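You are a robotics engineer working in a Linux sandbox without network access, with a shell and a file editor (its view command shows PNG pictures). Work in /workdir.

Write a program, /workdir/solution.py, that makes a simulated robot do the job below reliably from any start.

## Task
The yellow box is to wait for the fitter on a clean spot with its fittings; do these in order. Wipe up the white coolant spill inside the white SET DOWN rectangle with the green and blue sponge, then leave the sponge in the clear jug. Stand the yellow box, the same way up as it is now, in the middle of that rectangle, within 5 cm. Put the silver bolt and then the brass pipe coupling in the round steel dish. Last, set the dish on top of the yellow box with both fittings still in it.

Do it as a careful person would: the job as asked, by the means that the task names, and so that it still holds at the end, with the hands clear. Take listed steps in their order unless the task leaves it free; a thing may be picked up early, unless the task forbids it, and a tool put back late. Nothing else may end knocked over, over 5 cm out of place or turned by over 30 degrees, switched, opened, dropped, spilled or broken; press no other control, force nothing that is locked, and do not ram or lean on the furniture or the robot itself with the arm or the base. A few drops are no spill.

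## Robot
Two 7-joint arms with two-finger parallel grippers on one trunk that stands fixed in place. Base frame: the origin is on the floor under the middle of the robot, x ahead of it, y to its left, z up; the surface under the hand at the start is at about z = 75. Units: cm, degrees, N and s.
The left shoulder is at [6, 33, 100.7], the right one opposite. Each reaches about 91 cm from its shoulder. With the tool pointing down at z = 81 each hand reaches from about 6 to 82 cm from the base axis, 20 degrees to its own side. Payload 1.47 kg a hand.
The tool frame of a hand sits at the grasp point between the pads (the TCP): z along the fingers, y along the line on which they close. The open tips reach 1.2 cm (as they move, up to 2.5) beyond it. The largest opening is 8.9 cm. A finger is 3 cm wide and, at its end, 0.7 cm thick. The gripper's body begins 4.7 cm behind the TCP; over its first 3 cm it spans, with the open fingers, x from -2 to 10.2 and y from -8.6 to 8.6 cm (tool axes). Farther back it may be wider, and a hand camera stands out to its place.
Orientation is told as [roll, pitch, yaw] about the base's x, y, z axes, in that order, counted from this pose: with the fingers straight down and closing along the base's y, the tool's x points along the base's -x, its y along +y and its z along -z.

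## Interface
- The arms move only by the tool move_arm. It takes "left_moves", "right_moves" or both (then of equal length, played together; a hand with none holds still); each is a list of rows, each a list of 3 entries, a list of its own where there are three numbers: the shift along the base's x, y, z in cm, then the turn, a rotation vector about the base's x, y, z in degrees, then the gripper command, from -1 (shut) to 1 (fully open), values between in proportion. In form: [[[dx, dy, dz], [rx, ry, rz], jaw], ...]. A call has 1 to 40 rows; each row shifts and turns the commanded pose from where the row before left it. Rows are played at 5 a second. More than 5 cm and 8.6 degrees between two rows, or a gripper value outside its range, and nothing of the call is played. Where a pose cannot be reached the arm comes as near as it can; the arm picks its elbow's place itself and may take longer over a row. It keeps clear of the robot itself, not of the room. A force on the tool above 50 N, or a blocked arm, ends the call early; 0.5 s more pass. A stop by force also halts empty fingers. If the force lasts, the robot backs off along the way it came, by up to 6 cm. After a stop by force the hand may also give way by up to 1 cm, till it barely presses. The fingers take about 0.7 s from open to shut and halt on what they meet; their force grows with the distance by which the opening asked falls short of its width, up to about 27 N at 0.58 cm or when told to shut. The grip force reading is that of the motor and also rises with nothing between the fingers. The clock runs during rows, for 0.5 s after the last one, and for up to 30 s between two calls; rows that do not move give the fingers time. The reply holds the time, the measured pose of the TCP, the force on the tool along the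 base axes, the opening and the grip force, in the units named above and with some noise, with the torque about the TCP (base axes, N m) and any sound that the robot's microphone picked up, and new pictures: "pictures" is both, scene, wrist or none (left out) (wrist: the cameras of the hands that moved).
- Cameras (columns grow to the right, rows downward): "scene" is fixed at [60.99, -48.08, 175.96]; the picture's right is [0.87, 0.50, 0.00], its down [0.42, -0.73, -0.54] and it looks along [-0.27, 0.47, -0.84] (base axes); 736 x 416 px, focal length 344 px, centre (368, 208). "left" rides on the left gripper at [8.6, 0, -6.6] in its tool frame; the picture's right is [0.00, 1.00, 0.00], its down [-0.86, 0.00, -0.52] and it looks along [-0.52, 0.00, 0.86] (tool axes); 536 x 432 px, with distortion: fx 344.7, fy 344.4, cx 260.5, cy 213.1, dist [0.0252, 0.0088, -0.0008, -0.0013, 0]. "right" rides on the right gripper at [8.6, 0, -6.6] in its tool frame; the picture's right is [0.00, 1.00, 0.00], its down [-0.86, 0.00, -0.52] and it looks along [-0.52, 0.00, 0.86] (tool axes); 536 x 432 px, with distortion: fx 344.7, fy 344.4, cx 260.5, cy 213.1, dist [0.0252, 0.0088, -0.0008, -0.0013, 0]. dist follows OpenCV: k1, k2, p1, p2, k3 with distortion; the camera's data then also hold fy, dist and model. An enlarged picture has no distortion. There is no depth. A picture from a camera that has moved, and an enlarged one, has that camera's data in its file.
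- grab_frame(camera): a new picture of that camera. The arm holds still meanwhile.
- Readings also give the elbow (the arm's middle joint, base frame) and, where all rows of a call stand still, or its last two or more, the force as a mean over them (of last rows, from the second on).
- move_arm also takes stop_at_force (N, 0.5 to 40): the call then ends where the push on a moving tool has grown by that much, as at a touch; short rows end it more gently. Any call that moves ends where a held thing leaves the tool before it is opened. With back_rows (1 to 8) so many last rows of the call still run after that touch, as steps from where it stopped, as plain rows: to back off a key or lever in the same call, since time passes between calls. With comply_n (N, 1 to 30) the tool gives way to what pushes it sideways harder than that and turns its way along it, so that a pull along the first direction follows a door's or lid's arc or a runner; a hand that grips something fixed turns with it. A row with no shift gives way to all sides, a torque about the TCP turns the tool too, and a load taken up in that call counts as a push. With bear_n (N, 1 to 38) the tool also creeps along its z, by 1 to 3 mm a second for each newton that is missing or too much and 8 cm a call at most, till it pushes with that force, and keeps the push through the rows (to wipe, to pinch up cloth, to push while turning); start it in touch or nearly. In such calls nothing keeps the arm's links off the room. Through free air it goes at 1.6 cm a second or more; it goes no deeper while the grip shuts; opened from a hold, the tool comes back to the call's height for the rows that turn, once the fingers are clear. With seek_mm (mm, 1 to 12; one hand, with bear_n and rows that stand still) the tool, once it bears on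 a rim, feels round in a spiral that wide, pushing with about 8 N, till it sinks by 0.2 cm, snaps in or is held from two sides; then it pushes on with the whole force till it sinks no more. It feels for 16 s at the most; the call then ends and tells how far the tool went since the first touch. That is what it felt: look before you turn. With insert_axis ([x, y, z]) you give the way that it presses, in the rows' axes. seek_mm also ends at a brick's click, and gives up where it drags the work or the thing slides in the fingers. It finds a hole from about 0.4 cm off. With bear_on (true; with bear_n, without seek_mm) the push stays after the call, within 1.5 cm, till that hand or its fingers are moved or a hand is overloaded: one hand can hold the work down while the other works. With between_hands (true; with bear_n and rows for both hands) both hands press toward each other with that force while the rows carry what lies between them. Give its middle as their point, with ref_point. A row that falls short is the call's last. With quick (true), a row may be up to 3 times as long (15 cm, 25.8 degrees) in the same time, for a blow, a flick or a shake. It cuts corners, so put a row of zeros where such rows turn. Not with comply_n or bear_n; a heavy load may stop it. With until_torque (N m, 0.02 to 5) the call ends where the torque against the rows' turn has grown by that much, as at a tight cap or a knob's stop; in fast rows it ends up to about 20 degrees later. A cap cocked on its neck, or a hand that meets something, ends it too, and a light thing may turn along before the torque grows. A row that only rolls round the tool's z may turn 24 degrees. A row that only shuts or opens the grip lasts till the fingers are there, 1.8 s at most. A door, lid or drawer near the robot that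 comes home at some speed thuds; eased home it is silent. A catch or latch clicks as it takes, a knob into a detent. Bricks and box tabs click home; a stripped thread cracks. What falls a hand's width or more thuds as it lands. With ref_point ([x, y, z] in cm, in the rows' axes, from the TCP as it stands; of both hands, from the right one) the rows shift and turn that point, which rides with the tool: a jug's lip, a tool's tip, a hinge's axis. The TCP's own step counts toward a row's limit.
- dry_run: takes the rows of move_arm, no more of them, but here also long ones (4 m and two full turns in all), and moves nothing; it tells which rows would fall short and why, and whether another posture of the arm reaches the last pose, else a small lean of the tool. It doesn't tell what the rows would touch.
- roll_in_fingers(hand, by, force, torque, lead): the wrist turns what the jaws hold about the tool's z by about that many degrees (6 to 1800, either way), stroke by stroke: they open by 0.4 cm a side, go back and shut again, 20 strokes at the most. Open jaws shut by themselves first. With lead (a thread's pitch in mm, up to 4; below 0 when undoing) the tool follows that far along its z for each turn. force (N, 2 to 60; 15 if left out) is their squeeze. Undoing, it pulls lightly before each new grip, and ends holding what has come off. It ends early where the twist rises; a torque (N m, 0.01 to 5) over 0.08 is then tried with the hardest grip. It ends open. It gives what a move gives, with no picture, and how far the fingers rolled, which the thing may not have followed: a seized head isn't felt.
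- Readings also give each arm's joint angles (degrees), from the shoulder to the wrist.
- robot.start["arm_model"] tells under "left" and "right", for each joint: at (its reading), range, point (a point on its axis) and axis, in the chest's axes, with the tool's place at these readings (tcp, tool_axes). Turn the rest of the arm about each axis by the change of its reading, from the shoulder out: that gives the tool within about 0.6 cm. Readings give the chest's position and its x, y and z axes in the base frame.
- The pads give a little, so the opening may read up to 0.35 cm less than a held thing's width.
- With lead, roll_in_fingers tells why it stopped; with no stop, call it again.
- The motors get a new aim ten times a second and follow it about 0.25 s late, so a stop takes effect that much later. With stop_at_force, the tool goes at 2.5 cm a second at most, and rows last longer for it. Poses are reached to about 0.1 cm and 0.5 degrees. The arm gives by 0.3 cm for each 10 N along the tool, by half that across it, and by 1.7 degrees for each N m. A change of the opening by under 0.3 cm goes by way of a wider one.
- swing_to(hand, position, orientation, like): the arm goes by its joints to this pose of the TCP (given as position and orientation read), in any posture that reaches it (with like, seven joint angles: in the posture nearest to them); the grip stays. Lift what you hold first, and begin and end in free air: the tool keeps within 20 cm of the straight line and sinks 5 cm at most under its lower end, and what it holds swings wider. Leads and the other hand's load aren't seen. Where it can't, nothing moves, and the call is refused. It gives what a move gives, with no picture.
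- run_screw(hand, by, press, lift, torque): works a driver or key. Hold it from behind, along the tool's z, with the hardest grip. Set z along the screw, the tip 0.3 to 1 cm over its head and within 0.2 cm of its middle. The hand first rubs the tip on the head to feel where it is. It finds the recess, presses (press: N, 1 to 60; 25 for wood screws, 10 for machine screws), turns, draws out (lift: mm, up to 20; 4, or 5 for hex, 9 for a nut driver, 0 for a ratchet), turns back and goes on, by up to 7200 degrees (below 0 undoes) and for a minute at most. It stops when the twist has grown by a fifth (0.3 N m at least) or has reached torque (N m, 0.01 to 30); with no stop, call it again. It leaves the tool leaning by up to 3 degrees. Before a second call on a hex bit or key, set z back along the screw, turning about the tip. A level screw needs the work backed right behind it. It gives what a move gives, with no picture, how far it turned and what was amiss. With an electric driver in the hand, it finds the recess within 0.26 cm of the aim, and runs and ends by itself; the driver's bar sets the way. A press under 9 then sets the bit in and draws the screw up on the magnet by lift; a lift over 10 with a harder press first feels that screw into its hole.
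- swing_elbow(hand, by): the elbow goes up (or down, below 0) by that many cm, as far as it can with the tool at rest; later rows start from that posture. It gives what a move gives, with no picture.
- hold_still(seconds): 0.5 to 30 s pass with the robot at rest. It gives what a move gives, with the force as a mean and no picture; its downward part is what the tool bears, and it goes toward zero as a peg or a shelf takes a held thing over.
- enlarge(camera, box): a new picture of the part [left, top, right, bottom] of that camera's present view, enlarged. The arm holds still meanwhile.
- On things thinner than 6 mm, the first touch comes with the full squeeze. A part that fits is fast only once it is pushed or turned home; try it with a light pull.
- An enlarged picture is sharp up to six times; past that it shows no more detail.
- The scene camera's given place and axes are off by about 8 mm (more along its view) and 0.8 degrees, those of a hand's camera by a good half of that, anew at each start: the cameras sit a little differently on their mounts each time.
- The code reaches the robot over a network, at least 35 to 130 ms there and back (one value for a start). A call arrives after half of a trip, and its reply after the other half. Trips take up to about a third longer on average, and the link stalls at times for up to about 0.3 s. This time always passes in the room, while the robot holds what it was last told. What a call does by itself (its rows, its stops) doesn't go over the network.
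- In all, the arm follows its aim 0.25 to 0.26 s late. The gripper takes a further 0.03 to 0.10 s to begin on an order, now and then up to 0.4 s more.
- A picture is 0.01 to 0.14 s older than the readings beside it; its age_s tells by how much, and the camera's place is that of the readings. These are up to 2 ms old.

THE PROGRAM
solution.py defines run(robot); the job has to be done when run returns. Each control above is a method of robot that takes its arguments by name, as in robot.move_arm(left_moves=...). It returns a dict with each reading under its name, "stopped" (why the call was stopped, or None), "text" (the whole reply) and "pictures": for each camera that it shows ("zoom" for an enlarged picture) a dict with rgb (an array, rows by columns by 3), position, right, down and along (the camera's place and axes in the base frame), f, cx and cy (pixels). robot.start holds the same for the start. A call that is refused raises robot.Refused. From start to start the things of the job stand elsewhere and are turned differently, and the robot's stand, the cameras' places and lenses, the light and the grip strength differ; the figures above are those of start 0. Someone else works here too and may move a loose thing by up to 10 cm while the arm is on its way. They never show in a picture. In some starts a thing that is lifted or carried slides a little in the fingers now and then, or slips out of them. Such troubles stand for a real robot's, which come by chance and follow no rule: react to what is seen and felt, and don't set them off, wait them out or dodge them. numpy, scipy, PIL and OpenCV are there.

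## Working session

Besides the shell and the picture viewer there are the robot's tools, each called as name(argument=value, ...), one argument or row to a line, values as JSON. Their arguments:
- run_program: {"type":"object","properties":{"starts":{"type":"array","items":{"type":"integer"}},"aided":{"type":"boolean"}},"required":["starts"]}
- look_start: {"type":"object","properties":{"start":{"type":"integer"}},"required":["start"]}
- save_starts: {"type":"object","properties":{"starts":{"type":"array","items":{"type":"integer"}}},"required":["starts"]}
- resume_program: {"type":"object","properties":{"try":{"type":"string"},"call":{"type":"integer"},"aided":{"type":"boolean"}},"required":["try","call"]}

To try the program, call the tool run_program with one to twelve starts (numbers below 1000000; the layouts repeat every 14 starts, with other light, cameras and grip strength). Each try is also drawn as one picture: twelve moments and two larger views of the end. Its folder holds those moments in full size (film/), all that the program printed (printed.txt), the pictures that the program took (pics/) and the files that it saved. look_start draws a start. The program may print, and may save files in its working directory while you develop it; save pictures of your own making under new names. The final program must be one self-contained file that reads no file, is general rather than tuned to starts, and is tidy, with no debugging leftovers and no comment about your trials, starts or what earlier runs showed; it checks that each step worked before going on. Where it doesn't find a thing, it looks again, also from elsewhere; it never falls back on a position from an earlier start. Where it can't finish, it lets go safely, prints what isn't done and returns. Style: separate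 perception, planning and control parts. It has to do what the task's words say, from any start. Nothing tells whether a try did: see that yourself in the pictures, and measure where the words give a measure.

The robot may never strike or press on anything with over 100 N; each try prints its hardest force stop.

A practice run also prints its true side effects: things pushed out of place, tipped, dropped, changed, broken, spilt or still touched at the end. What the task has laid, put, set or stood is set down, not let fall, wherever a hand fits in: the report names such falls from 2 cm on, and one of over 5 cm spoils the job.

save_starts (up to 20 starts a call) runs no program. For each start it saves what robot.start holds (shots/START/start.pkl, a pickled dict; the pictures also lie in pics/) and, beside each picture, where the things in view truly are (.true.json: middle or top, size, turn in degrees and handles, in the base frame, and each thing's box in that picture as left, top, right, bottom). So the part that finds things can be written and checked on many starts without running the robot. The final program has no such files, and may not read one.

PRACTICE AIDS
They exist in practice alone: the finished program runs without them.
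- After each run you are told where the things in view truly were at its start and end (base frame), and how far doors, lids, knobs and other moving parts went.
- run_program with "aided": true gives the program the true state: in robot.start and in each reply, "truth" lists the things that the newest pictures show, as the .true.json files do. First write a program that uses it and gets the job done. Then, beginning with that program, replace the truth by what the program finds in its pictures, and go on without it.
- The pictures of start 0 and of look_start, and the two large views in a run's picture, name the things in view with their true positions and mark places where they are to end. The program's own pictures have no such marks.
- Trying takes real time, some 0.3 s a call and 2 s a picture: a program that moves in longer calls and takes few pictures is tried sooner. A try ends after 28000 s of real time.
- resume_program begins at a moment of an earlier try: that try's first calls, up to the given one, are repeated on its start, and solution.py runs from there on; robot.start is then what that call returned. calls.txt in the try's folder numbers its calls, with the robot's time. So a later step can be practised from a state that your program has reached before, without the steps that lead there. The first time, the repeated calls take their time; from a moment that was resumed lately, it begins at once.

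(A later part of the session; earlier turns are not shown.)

View /workdir/runs/021_start234/film.png

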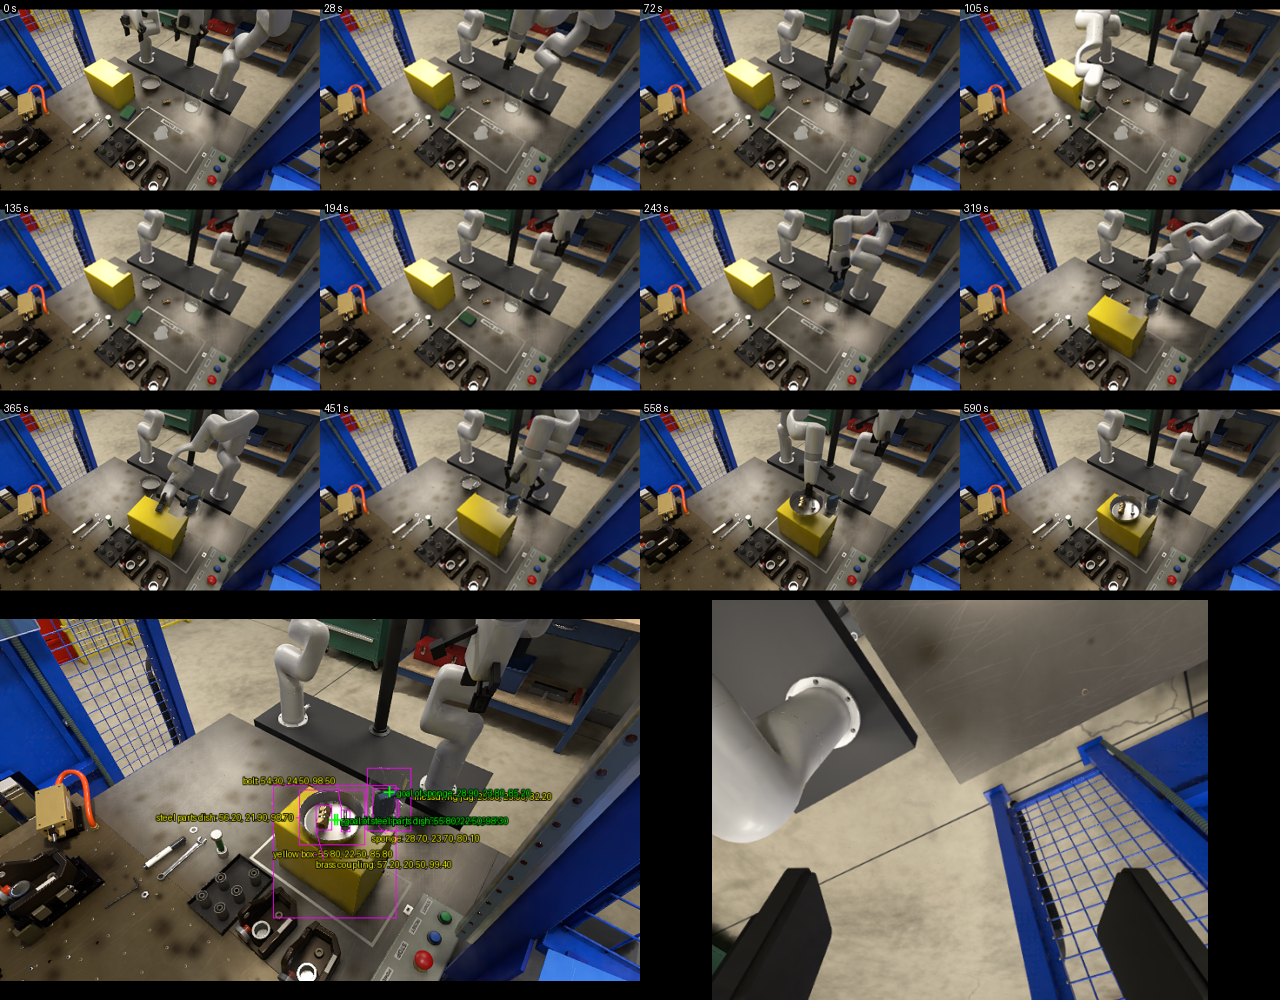

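run_program(
  starts=[236,237,238,239,240,241,242,243,244,245,246,247],
)

```text
start 236: the program ran to its end; ended at 514 s after 228 calls; force stops 0; side effects: none; picture: runs/022_start236/film.png
truly, at the start (base frame, cm): sponge middle [53.5, -13.1, 76.6]; measuring jug middle [37.4, 33.6, 82.2], turned -4.0 degrees; yellow box middle [62.0, -32.1, 85.8], turned 0.0 degrees; fixture table set-down area top [66.0, 17.0, 75.0], turned 180.0 degrees; bolt middle [45.5, -23.9, 75.9], turned -32.0 degrees; steel parts dish middle [35.9, -39.1, 77.1], turned 7.0 degrees; brass coupling middle [40.3, -9.6, 76.4], turned 111.0 degrees
truly, at the end (base frame, cm): sponge middle [35.8, 33.8, 80.1]; measuring jug middle [37.3, 33.7, 82.2], turned -4.0 degrees; yellow box middle [65.9, 17.2, 85.8], turned 1.0 degrees; bolt middle [71.0, 18.6, 98.9], turned 109.0 degrees; steel parts dish middle [66.4, 16.7, 98.7], turned 148.0 degrees; brass coupling middle [64.9, 16.3, 99.4], turned -77.0 degrees
truly, parts that move: outer green start button slides from 0 (shut) to 4 (open) mm: -0 at the start, -0 to -0 on the way, -0 at the end; blue reset button slides from 0 (shut) to 4 (open) mm: -0 at the start, -0 to -0 on the way, -0 at the end; red emergency stop slides from 0 (shut) to 8 (open) mm: 0 at the start, 0 to 0 on the way, 0 at the end; power switch turns from 0 (shut) to 90 (open) degrees: 90 at the start, 90 to 90 on the way, 90 at the end
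The job is done.

start 237: the program ran to its end; ended at 525 s after 215 calls; force stops 0; side effects: none; picture: runs/022_start237/film.png
truly, at the start (base frame, cm): sponge middle [57.4, -11.2, 76.6]; measuring jug middle [33.1, 38.4, 82.2], turned -157.0 degrees; yellow box middle [57.0, -30.6, 85.8], turned 0.0 degrees; fixture table set-down area top [61.0, 17.0, 75.0], turned 180.0 degrees; bolt middle [31.3, -13.4, 75.9], turned 61.0 degrees; steel parts dish middle [33.2, -40.9, 77.1], turned -174.0 degrees; brass coupling middle [28.1, 17.3, 76.4], turned 85.0 degrees
truly, at the end (base frame, cm): sponge middle [34.3, 38.9, 80.1]; measuring jug middle [33.1, 38.4, 82.2], turned -156.0 degrees; yellow box middle [63.0, 14.1, 85.8], turned -3.0 degrees; bolt middle [62.1, 10.9, 98.9], turned 158.0 degrees; steel parts dish middle [63.5, 13.7, 98.7], turned -80.0 degrees; brass coupling middle [64.6, 15.1, 99.4], turned 149.0 degrees
truly, parts that move: outer green start button slides from 0 (shut) to 4 (open) mm: -0 at the start, -0 to -0 on the way, -0 at the end; blue reset button slides from 0 (shut) to 4 (open) mm: -0 at the start, -0 to -0 on the way, -0 at the end; red emergency stop slides from 0 (shut) to 8 (open) mm: 0 at the start, 0 to 0 on the way, 0 at the end; power switch turns from 0 (shut) to 90 (open) degrees: 90 at the start, 90 to 90 on the way, 90 at the end
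Setback: the bolt isn't in the hand.
The job is done.

start 238: the program ran to its end; ended at 574 s after 244 calls; force stops 0; side effects: none; picture: runs/022_start238/film.png
truly, at the start (base frame, cm): sponge middle [48.2, 9.2, 76.6]; measuring jug middle [44.0, 39.7, 82.2], turned 76.0 degrees; yellow box middle [57.0, -31.4, 85.8], turned 0.0 degrees; fixture table set-down area top [61.0, 12.0, 75.0], turned 180.0 degrees; bolt middle [35.6, 12.3, 75.9], turned -127.0 degrees; steel parts dish middle [32.4, -25.1, 77.1], turned 119.0 degrees; brass coupling middle [51.2, -6.2, 76.4], turned -65.0 degrees
truly, at the end (base frame, cm): sponge middle [43.9, 38.4, 80.1]; measuring jug middle [44.0, 39.7, 82.2], turned 76.0 degrees; yellow box middle [62.6, 9.6, 85.8], turned -1.0 degrees; bolt middle [62.5, 5.9, 98.9], turned -25.0 degrees; steel parts dish middle [63.4, 9.0, 98.7], turned -140.0 degrees; brass coupling middle [64.3, 10.5, 99.4], turned -18.0 degrees
truly, parts that move: outer green start button slides from 0 (shut) to 4 (open) mm: -0 at the start, -0 to -0 on the way, -0 at the end; blue reset button slides from 0 (shut) to 4 (open) mm: -0 at the start, -0 to -0 on the way, -0 at the end; red emergency stop slides from 0 (shut) to 8 (open) mm: 0 at the start, 0 to 0 on the way, 0 at the end; power switch turns from 0 (shut) to 90 (open) degrees: 90 at the start, 90 to 90 on the way, 90 at the end; inner green start button slides from 0 (shut) to 4 (open) mm: -0 at the start, -0 to -0 on the way, -0 at the end
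Setback: the right arm stopped: stopped in row 8 (right hand): the held thing left the tool; the commanded pose is now the measured one.
The job is done.

start 239: the program ran to its end; ended at 513 s after 218 calls; force stops 0; side effects: none; picture: runs/022_start239/film.png
truly, at the start (base frame, cm): sponge middle [69.2, -11.1, 76.6]; measuring jug middle [36.9, 11.7, 82.2], turned -91.0 degrees; yellow box middle [62.0, -36.8, 85.8], turned 0.0 degrees; fixture table set-down area top [66.0, 12.0, 75.0], turned -180.0 degrees; bolt middle [42.9, -18.5, 75.9], turned -61.0 degrees; steel parts dish middle [37.8, -36.7, 77.1], turned 120.0 degrees; brass coupling middle [52.5, -17.3, 76.4], turned -149.0 degrees
truly, at the end (base frame, cm): sponge middle [37.0, 13.3, 80.1]; measuring jug middle [36.8, 11.8, 82.2], turned -91.0 degrees; yellow box middle [66.1, 12.1, 85.8], turned -7.0 degrees; bolt middle [65.7, 8.4, 98.9], turned -20.0 degrees; steel parts dish middle [66.5, 11.6, 98.7], turned 160.0 degrees; brass coupling middle [66.8, 13.4, 99.4], turned 177.0 degrees
truly, parts that move: outer green start button slides from 0 (shut) to 4 (open) mm: -0 at the start, -0 to -0 on the way, -0 at the end; blue reset button slides from 0 (shut) to 4 (open) mm: -0 at the start, -0 to -0 on the way, -0 at the end; red emergency stop slides from 0 (shut) to 8 (open) mm: 0 at the start, 0 to 0 on the way, 0 at the end; power switch turns from 0 (shut) to 90 (open) degrees: 90 at the start, 90 to 90 on the way, 90 at the end
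The job is done.

start 240: the program ran to its end; ended at 438 s after 192 calls; force stops 0; side effects: none; picture: runs/022_start240/film.png
truly, at the start (base frame, cm): sponge middle [52.2, 27.3, 76.6]; measuring jug middle [37.2, 16.8, 82.2], turned 88.0 degrees; yellow box middle [62.0, -25.7, 85.8], turned 0.0 degrees; fixture table set-down area top [66.0, 22.0, 75.0], turned 180.0 degrees; bolt middle [38.6, -7.7, 75.9], turned 178.0 degrees; steel parts dish middle [40.4, -29.3, 77.1], turned 54.0 degrees; brass coupling middle [48.5, -7.9, 76.4], turned 98.0 degrees
truly, at the end (base frame, cm): sponge middle [37.0, 15.4, 80.1]; measuring jug middle [37.1, 16.9, 82.2], turned 88.0 degrees; yellow box middle [67.5, 19.0, 85.8], turned -8.0 degrees; fixture table set-down area top [66.0, 22.0, 75.0], turned 180.0 degrees; bolt middle [71.2, 19.3, 98.9], turned 100.0 degrees; steel parts dish middle [68.2, 18.3, 98.7], turned -25.0 degrees; brass coupling middle [66.5, 19.1, 99.4], turned 64.0 degrees
truly, parts that move: outer green start button slides from 0 (shut) to 4 (open) mm: -0 at the start, -0 to -0 on the way, -0 at the end; blue reset button slides from 0 (shut) to 4 (open) mm: -0 at the start, -0 to -0 on the way, -0 at the end; red emergency stop slides from 0 (shut) to 8 (open) mm: 0 at the start, 0 to 0 on the way, 0 at the end; power switch turns from 0 (shut) to 90 (open) degrees: 90 at the start, 90 to 90 on the way, 90 at the end
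The job is done.

start 241: the program ran to its end; ended at 442 s after 191 calls; force stops 0; side effects: none; picture: runs/022_start241/film.png
truly, at the start (base frame, cm): sponge middle [50.3, 3.7, 76.6]; measuring jug middle [41.8, 24.0, 82.2], turned 132.0 degrees; yellow box middle [62.0, -32.8, 85.8], turned 0.0 degrees; fixture table set-down area top [66.0, 12.0, 75.0], turned 180.0 degrees; bolt middle [45.9, -13.3, 75.9], turned 125.0 degrees; steel parts dish middle [38.3, -28.3, 77.1], turned -116.0 degrees; brass coupling middle [35.6, 4.9, 76.4], turned 143.0 degrees
truly, at the end (base frame, cm): sponge middle [42.7, 22.9, 80.1]; measuring jug middle [41.8, 23.9, 82.2], turned 132.0 degrees; yellow box middle [66.1, 12.1, 85.8], turned 1.0 degrees; bolt middle [65.6, 8.7, 98.9], turned 162.0 degrees; steel parts dish middle [66.6, 11.7, 98.7], turned -77.0 degrees; brass coupling middle [67.1, 13.5, 99.4], turned 167.0 degrees
truly, parts that move: outer green start button slides from 0 (shut) to 4 (open) mm: -0 at the start, -0 to -0 on the way, -0 at the end; blue reset button slides from 0 (shut) to 4 (open) mm: -0 at the start, -0 to -0 on the way, -0 at the end; red emergency stop slides from 0 (shut) to 8 (open) mm: 0 at the start, 0 to 0 on the way, 0 at the end; power switch turns from 0 (shut) to 90 (open) degrees: 90 at the start, 90 to 90 on the way, 90 at the end
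The job is done.

start 242: the program ran to its end; ended at 539 s after 223 calls; force stops 0; side effects: none; picture: runs/022_start242/film.png
truly, at the start (base frame, cm): sponge middle [56.8, -7.7, 76.6]; measuring jug middle [41.8, 33.4, 82.2], turned -111.0 degrees; yellow box middle [62.0, -31.6, 85.8], turned 0.0 degrees; fixture table set-down area top [66.0, 17.0, 75.0], turned 180.0 degrees; bolt middle [34.9, -3.2, 75.9], turned -116.0 degrees; steel parts dish middle [42.0, -44.1, 77.1], turned 105.0 degrees; brass coupling middle [34.0, 6.9, 76.4], turned 5.0 degrees
truly, at the end (base frame, cm): sponge middle [42.4, 34.9, 80.1]; measuring jug middle [41.9, 33.4, 82.2], turned -111.0 degrees; yellow box middle [66.3, 17.3, 85.8], turned 0.0 degrees; bolt middle [66.6, 13.6, 98.9], turned -15.0 degrees; steel parts dish middle [66.9, 16.9, 98.7], turned -153.0 degrees; brass coupling middle [66.8, 18.7, 99.4], turned 16.0 degrees
truly, parts that move: outer green start button slides from 0 (shut) to 4 (open) mm: -0 at the start, -0 to -0 on the way, -0 at the end; blue reset button slides from 0 (shut) to 4 (open) mm: -0 at the start, -0 to -0 on the way, -0 at the end; red emergency stop slides from 0 (shut) to 8 (open) mm: 0 at the start, 0 to 0 on the way, 0 at the end; power switch turns from 0 (shut) to 90 (open) degrees: 90 at the start, 90 to 90 on the way, 90 at the end
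Setback: the coupling isn't where it was.
Setback: the coupling isn't where it was.
The job is done.

start 243: the program ran to its end; ended at 545 s after 237 calls; force stops 0; side effects: none; picture: runs/022_start243/film.png
truly, at the start (base frame, cm): sponge middle [56.4, -9.0, 76.6]; measuring jug middle [31.2, 19.0, 82.2], turned -103.0 degrees; yellow box middle [57.0, -27.2, 85.8], turned 0.0 degrees; fixture table set-down area top [61.0, 22.0, 75.0], turned 180.0 degrees; bolt middle [28.5, -7.7, 75.9], turned 27.0 degrees; steel parts dish middle [31.7, -23.8, 77.1], turned 90.0 degrees; brass coupling middle [46.9, -6.1, 76.4], turned 84.0 degrees
truly, at the end (base frame, cm): sponge middle [31.4, 20.5, 80.1]; measuring jug middle [31.2, 18.9, 82.2], turned -103.0 degrees; yellow box middle [61.1, 22.1, 85.8], turned -7.0 degrees; bolt middle [62.6, 24.3, 98.9], turned -15.0 degrees; steel parts dish middle [61.8, 21.4, 98.7], turned 51.0 degrees; brass coupling middle [61.4, 19.7, 99.4], turned 0.0 degrees
truly, parts that move: outer green start button slides from 0 (shut) to 4 (open) mm: -0 at the start, -0 to -0 on the way, -0 at the end; blue reset button slides from 0 (shut) to 4 (open) mm: -0 at the start, -0 to -0 on the way, -0 at the end; red emergency stop slides from 0 (shut) to 8 (open) mm: 0 at the start, 0 to 0 on the way, 0 at the end
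Setback: the bolt isn't in the hand.
The job is done.

start 244: the program ran to its end; ended at 519 s after 218 calls; force stops 0; side effects: none; picture: runs/022_start244/film.png
truly, at the start (base frame, cm): sponge middle [52.0, -6.1, 76.6]; measuring jug middle [43.0, 36.9, 82.2], turned 159.0 degrees; yellow box middle [57.0, -36.0, 85.8], turned 0.0 degrees; fixture table set-down area top [61.0, 12.0, 75.0], turned -180.0 degrees; bolt middle [42.9, -12.5, 75.9], turned -98.0 degrees; steel parts dish middle [33.1, -38.2, 77.1], turned -78.0 degrees; brass coupling middle [54.2, -15.3, 76.4], turned 16.0 degrees
truly, at the end (base frame, cm): sponge middle [44.5, 36.3, 80.1]; measuring jug middle [43.1, 37.0, 82.2], turned 159.0 degrees; yellow box middle [61.1, 12.3, 85.8], turned 1.0 degrees; bolt middle [61.4, 8.5, 98.9], turned -19.0 degrees; steel parts dish middle [61.6, 11.8, 98.7], turned 2.0 degrees; brass coupling middle [63.0, 13.1, 99.4], turned 144.0 degrees
truly, parts that move: outer green start button slides from 0 (shut) to 4 (open) mm: -0 at the start, -0 to -0 on the way, -0 at the end; blue reset button slides from 0 (shut) to 4 (open) mm: -0 at the start, -0 to -0 on the way, -0 at the end; red emergency stop slides from 0 (shut) to 8 (open) mm: 0 at the start, 0 to 0 on the way, 0 at the end; power switch turns from 0 (shut) to 90 (open) degrees: 90 at the start, 90 to 90 on the way, 90 at the end; inner green start button slides from 0 (shut) to 4 (open) mm: -0 at the start, -0 to -0 on the way, -0 at the end
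The job is done.

start 245: the program ran to its end; ended at 494 s after 218 calls; force stops 0; side effects: none; picture: runs/022_start245/film.png
truly, at the start (base frame, cm): sponge middle [59.3, -2.5, 76.6]; measuring jug middle [30.0, 14.3, 82.2], turned -15.0 degrees; yellow box middle [52.0, -35.4, 85.8], turned 0.0 degrees; fixture table set-down area top [56.0, 12.0, 75.0], turned 180.0 degrees; bolt middle [48.1, -9.8, 75.9], turned 41.0 degrees; steel parts dish middle [32.3, -34.9, 77.1], turned -147.0 degrees; brass coupling middle [30.5, -20.1, 76.4], turned -3.0 degrees
truly, at the end (base frame, cm): sponge middle [28.9, 14.7, 80.1]; measuring jug middle [30.2, 14.3, 82.2], turned -15.0 degrees; yellow box middle [57.1, 11.9, 85.8], turned 6.0 degrees; bolt middle [55.8, 13.8, 98.9], turned 42.0 degrees; steel parts dish middle [58.0, 11.4, 98.7], turned -148.0 degrees; brass coupling middle [59.8, 11.4, 99.4], turned -94.0 degrees
truly, parts that move: outer green start button slides from 0 (shut) to 4 (open) mm: -0 at the start, -0 to -0 on the way, -0 at the end; blue reset button slides from 0 (shut) to 4 (open) mm: -0 at the start, -0 to -0 on the way, -0 at the end; red emergency stop slides from 0 (shut) to 8 (open) mm: 0 at the start, 0 to 0 on the way, 0 at the end; power switch turns from 0 (shut) to 90 (open) degrees: 90 at the start, 90 to 90 on the way, 90 at the end
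The job is done.

start 246: the program ran to its end; ended at 614 s after 259 calls; force stops 0; side effects: none; picture: runs/022_start246/film.png
truly, at the start (base frame, cm): sponge middle [58.5, 27.3, 76.6]; measuring jug middle [39.2, 38.5, 82.2], turned 135.0 degrees; yellow box middle [62.0, -28.7, 85.8], turned 0.0 degrees; fixture table set-down area top [66.0, 17.0, 75.0], turned 180.0 degrees; bolt middle [58.3, -10.1, 75.9], turned 57.0 degrees; steel parts dish middle [43.5, -33.2, 77.1], turned 88.0 degrees; brass coupling middle [36.8, -11.5, 76.4], turned 117.0 degrees
truly, at the end (base frame, cm): sponge middle [40.0, 37.5, 80.1]; measuring jug middle [39.2, 38.4, 82.2], turned 135.0 degrees; yellow box middle [66.9, 13.8, 85.8], turned -12.0 degrees; bolt middle [64.5, 14.9, 98.9], turned 60.0 degrees; steel parts dish middle [67.1, 13.1, 98.7], turned 90.0 degrees; brass coupling middle [68.8, 12.2, 99.4], turned 73.0 degrees
truly, parts that move: outer green start button slides from 0 (shut) to 4 (open) mm: -0 at the start, -0 to -0 on the way, -0 at the end; blue reset button slides from 0 (shut) to 4 (open) mm: -0 at the start, -0 to -0 on the way, -0 at the end; red emergency stop slides from 0 (shut) to 8 (open) mm: 0 at the start, 0 to 0 on the way, 0 at the end; power switch turns from 0 (shut) to 90 (open) degrees: 90 at the start, 90 to 90 on the way, 90 at the end
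Setback: the bolt isn't in the hand.
Setback: the bolt isn't where it was.
Setback: the box isn't in the hand.
The job is done.

start 247: the program ran to its end; ended at 500 s after 218 calls; force stops 0; side effects: none; picture: runs/022_start247/film.png
truly, at the start (base frame, cm): sponge middle [63.0, -0.6, 76.6]; measuring jug middle [38.3, 31.9, 82.2], turned 155.0 degrees; yellow box middle [62.0, -32.2, 85.8], turned 0.0 degrees; fixture table set-down area top [66.0, 17.0, 75.0], turned 180.0 degrees; bolt middle [49.4, -24.3, 75.9], turned 12.0 degrees; steel parts dish middle [37.3, -40.0, 77.1], turned -1.0 degrees; brass coupling middle [52.2, -0.7, 76.4], turned 113.0 degrees
truly, at the end (base frame, cm): sponge middle [39.9, 31.4, 80.1]; measuring jug middle [38.5, 32.0, 82.2], turned 156.0 degrees; yellow box middle [66.2, 16.9, 85.8], turned 1.0 degrees; bolt middle [66.4, 19.5, 98.9], turned 14.0 degrees; steel parts dish middle [67.2, 16.3, 98.7], turned 3.0 degrees; brass coupling middle [66.1, 15.0, 99.4], turned 144.0 degrees
truly, parts that move: outer green start button slides from 0 (shut) to 4 (open) mm: -0 at the start, -0 to -0 on the way, -0 at the end; blue reset button slides from 0 (shut) to 4 (open) mm: -0 at the start, -0 to -0 on the way, -0 at the end; red emergency stop slides from 0 (shut) to 8 (open) mm: 0 at the start, 0 to 0 on the way, 0 at the end; power switch turns from 0 (shut) to 90 (open) degrees: 90 at the start, 90 to 90 on the way, 90 at the end
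The job is done.
```

```bash
cd /workdir && python3 dev/spillsheet.py 022; ls runs/022_start238/pics | grep png | tr '\n' ' '; echo; python3 - <<'E'
import cv2,numpy as np,glob
rows=[]
for run in ('021_start232','022_start238','022_start246'):
    fs=sorted(glob.glob(f'/workdir/runs/{run}/pics/*_scene.png'))
    ims=[]
    for f in fs:
        im=cv2.imread(f)[70:340,150:510].copy(); cv2.putText(im,run[-3:]+' '+f.split('/')[-1][:3],(4,18),0,0.6,(255,0,255),2); ims.append(cv2.resize(im,(280,210),interpolation=cv2.INTER_AREA))
    ims=ims[2:14]; ims+=[np.zeros_like(ims[0])]*(12-len(ims))
    rows+= [np.hstack(ims[:6]),np.hstack(ims[6:])]
cv2.imwrite('/workdir/v/a.png',np.vstack(rows))
E
```

```text
000_left.png 000_right.png 000_scene.png 005_left.png 007_left.png 011_right.png 014_right.png 018_left.png 020_scene.png 024_right.png 043_left.png 046_left.png 050_right.png 052_right.png 055_scene.png 059_left.png 085_left.png 088_left.png 091_right.png 094_right.png 096_scene.png 100_left.png 110_left.png 121_left.png 123_left.png 126_right.png 129_right.png 131_scene.png 134_scene.png 137_scene.png 150_left.png 152_left.png 156_right.png 158_right.png 160_scene.png 163_left.png 173_left.png 182_left.png 184_left.png 187_right.png 190_right.png 192_scene.png 195_right.png 209_left.png 212_left.png 215_right.png 217_right.png 219_scene.png 222_right.png 232_right.png 240_left.png 243_left.png 246_right.png 248_right.png 250_scene.png 253_right.png 263_scene.png 270_left.png 272_left.png 275_right.png 277_right.png 279_scene.png 
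```

View /workdir/v/spill.png

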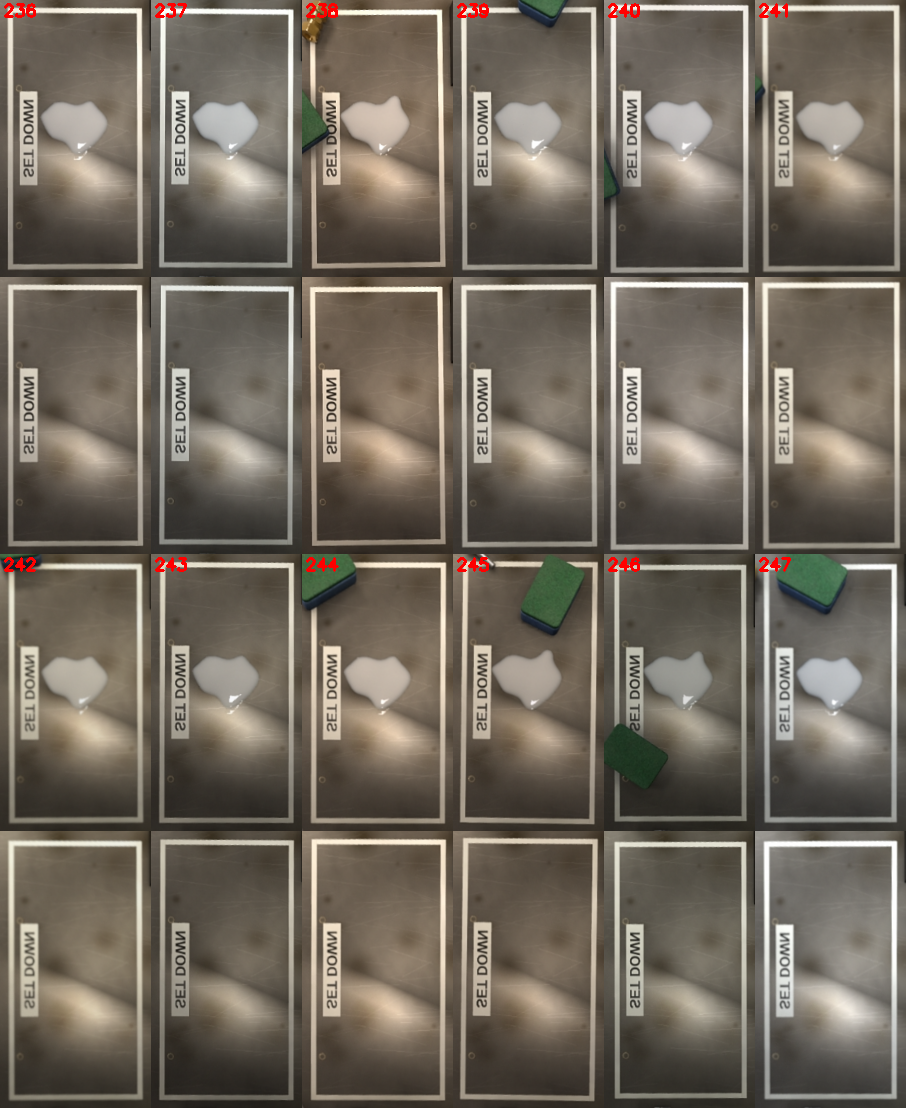

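View /workdir/v/a.png

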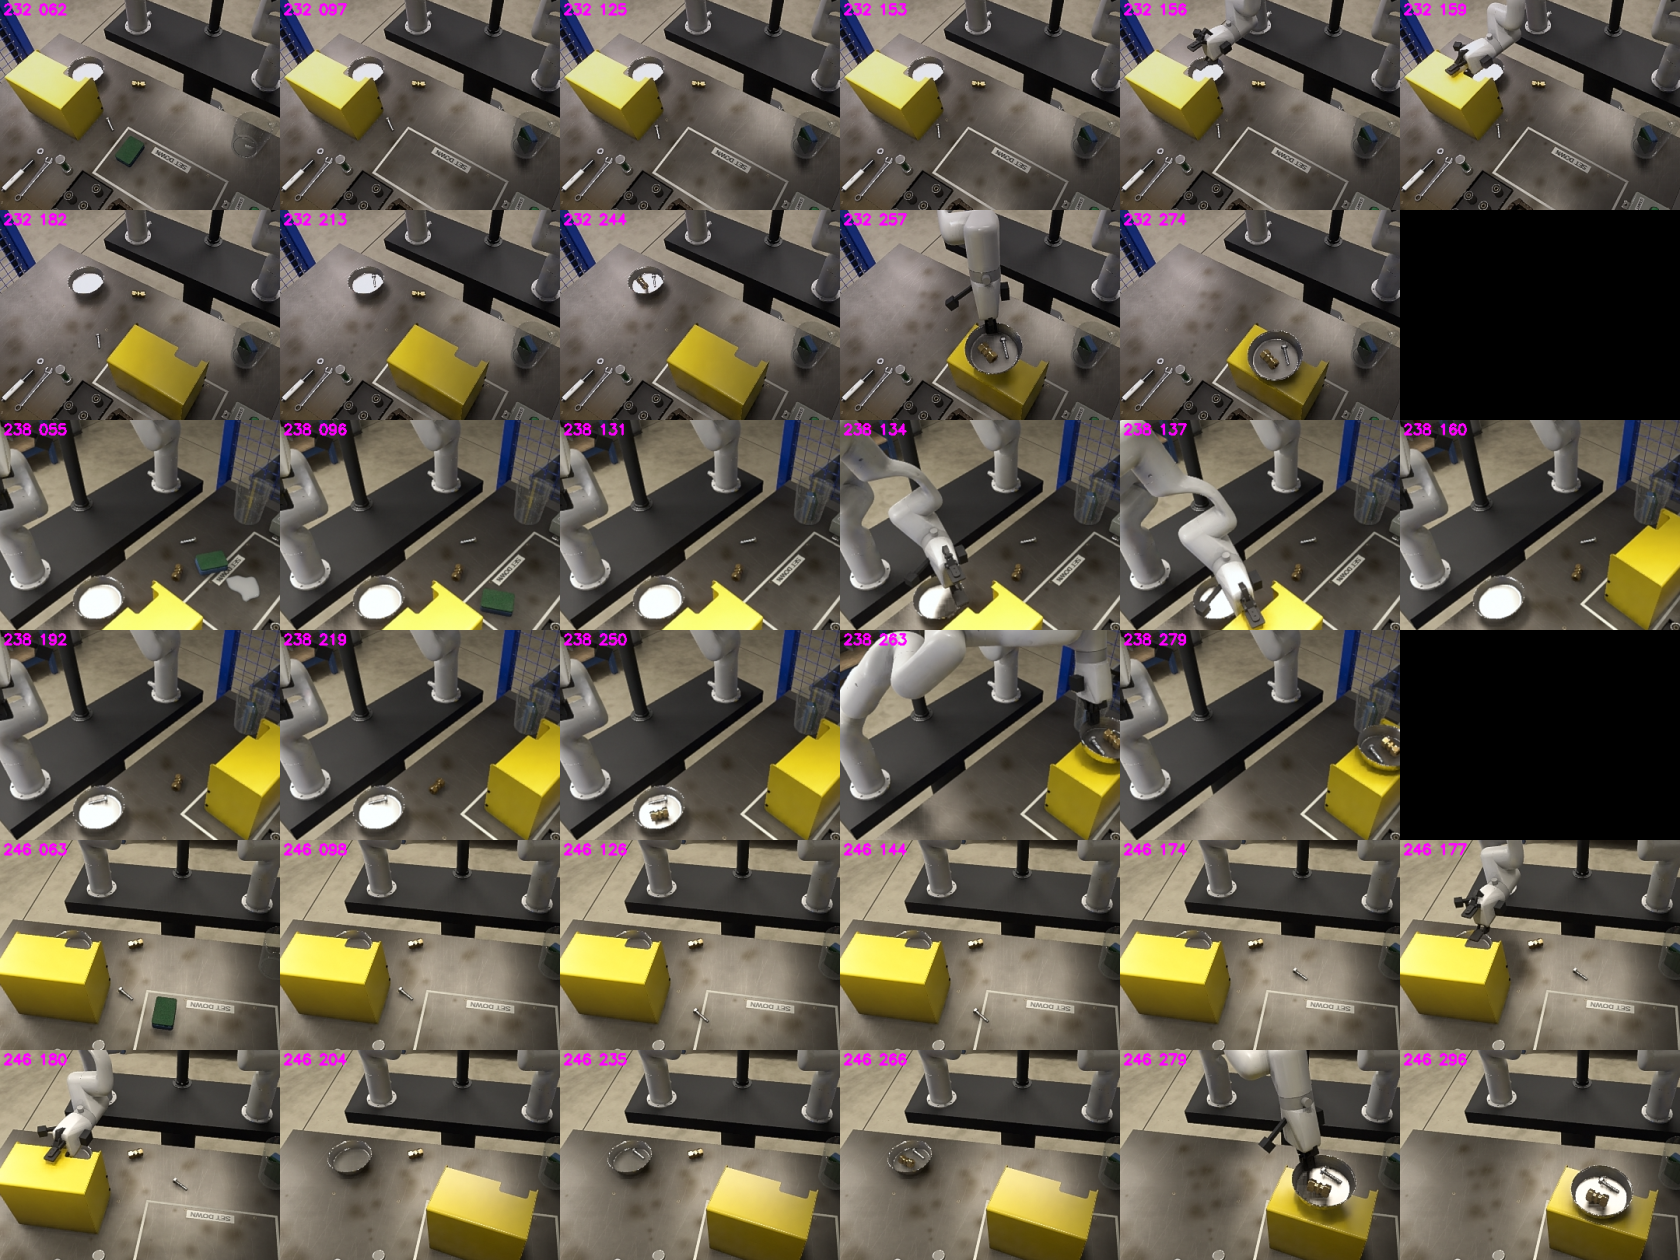

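```bash
cd /workdir && md5sum solution.py dev/solution_clean_v2.py runs/021_start224/solution.py runs/022_start247/solution.py; grep -n -i -E 'open\(|pickle|truth|debug|trial|todo|earlier run|imwrite|\.save|time\.sleep|import ' solution.py; echo ---; grep -n 'print(' solution.py; awk 'length>120' solution.py | wc -l; cat runs/02[12]_*/printed.txt | sort | uniq -c | sort -rn | cut -c1-150; grep -l Setback runs/02[12]_*/printed.txt | wc -l
```

```text
df1bac17e3f8e009f5c95b1cd54b0fda  solution.py
df1bac17e3f8e009f5c95b1cd54b0fda  dev/solution_clean_v2.py
df1bac17e3f8e009f5c95b1cd54b0fda  runs/021_start224/solution.py
df1bac17e3f8e009f5c95b1cd54b0fda  runs/022_start247/solution.py
6:import itertools
7:from dataclasses import dataclass, replace
8:from functools import cached_property
10:import cv2
11:import numpy as np
12:from scipy import ndimage, optimize
13:from scipy.spatial.transform import Rotation
---
1857:                print(f"Setback: {setback}.")
1918:        print(f"Stopped: {trouble}.")
1919:    print("Not done: " + "; ".join(STEPS[step] for step in job.undone) + "." if job.undone else "The job is done.")
0
     24 The job is done.
      5 Setback: the bolt isn't in the hand.
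      4 Setback: the coupling isn't in the hand.
      2 Setback: the coupling isn't where it was.
      2 Setback: the box isn't in the hand.
      1 Setback: the right arm stopped: stopped in row 8 (right hand): the held thing left the tool; the commanded pose is now the measured one.
      1 Setback: the right arm stopped: stopped in row 3 (right hand): the held thing left the tool; the commanded pose is now the measured one.
      1 Setback: the right arm stopped: stopped in row 13 (right hand): the held thing left the tool; the commanded pose is now the measured one.
      1 Setback: the bolt isn't where it was.
12
```

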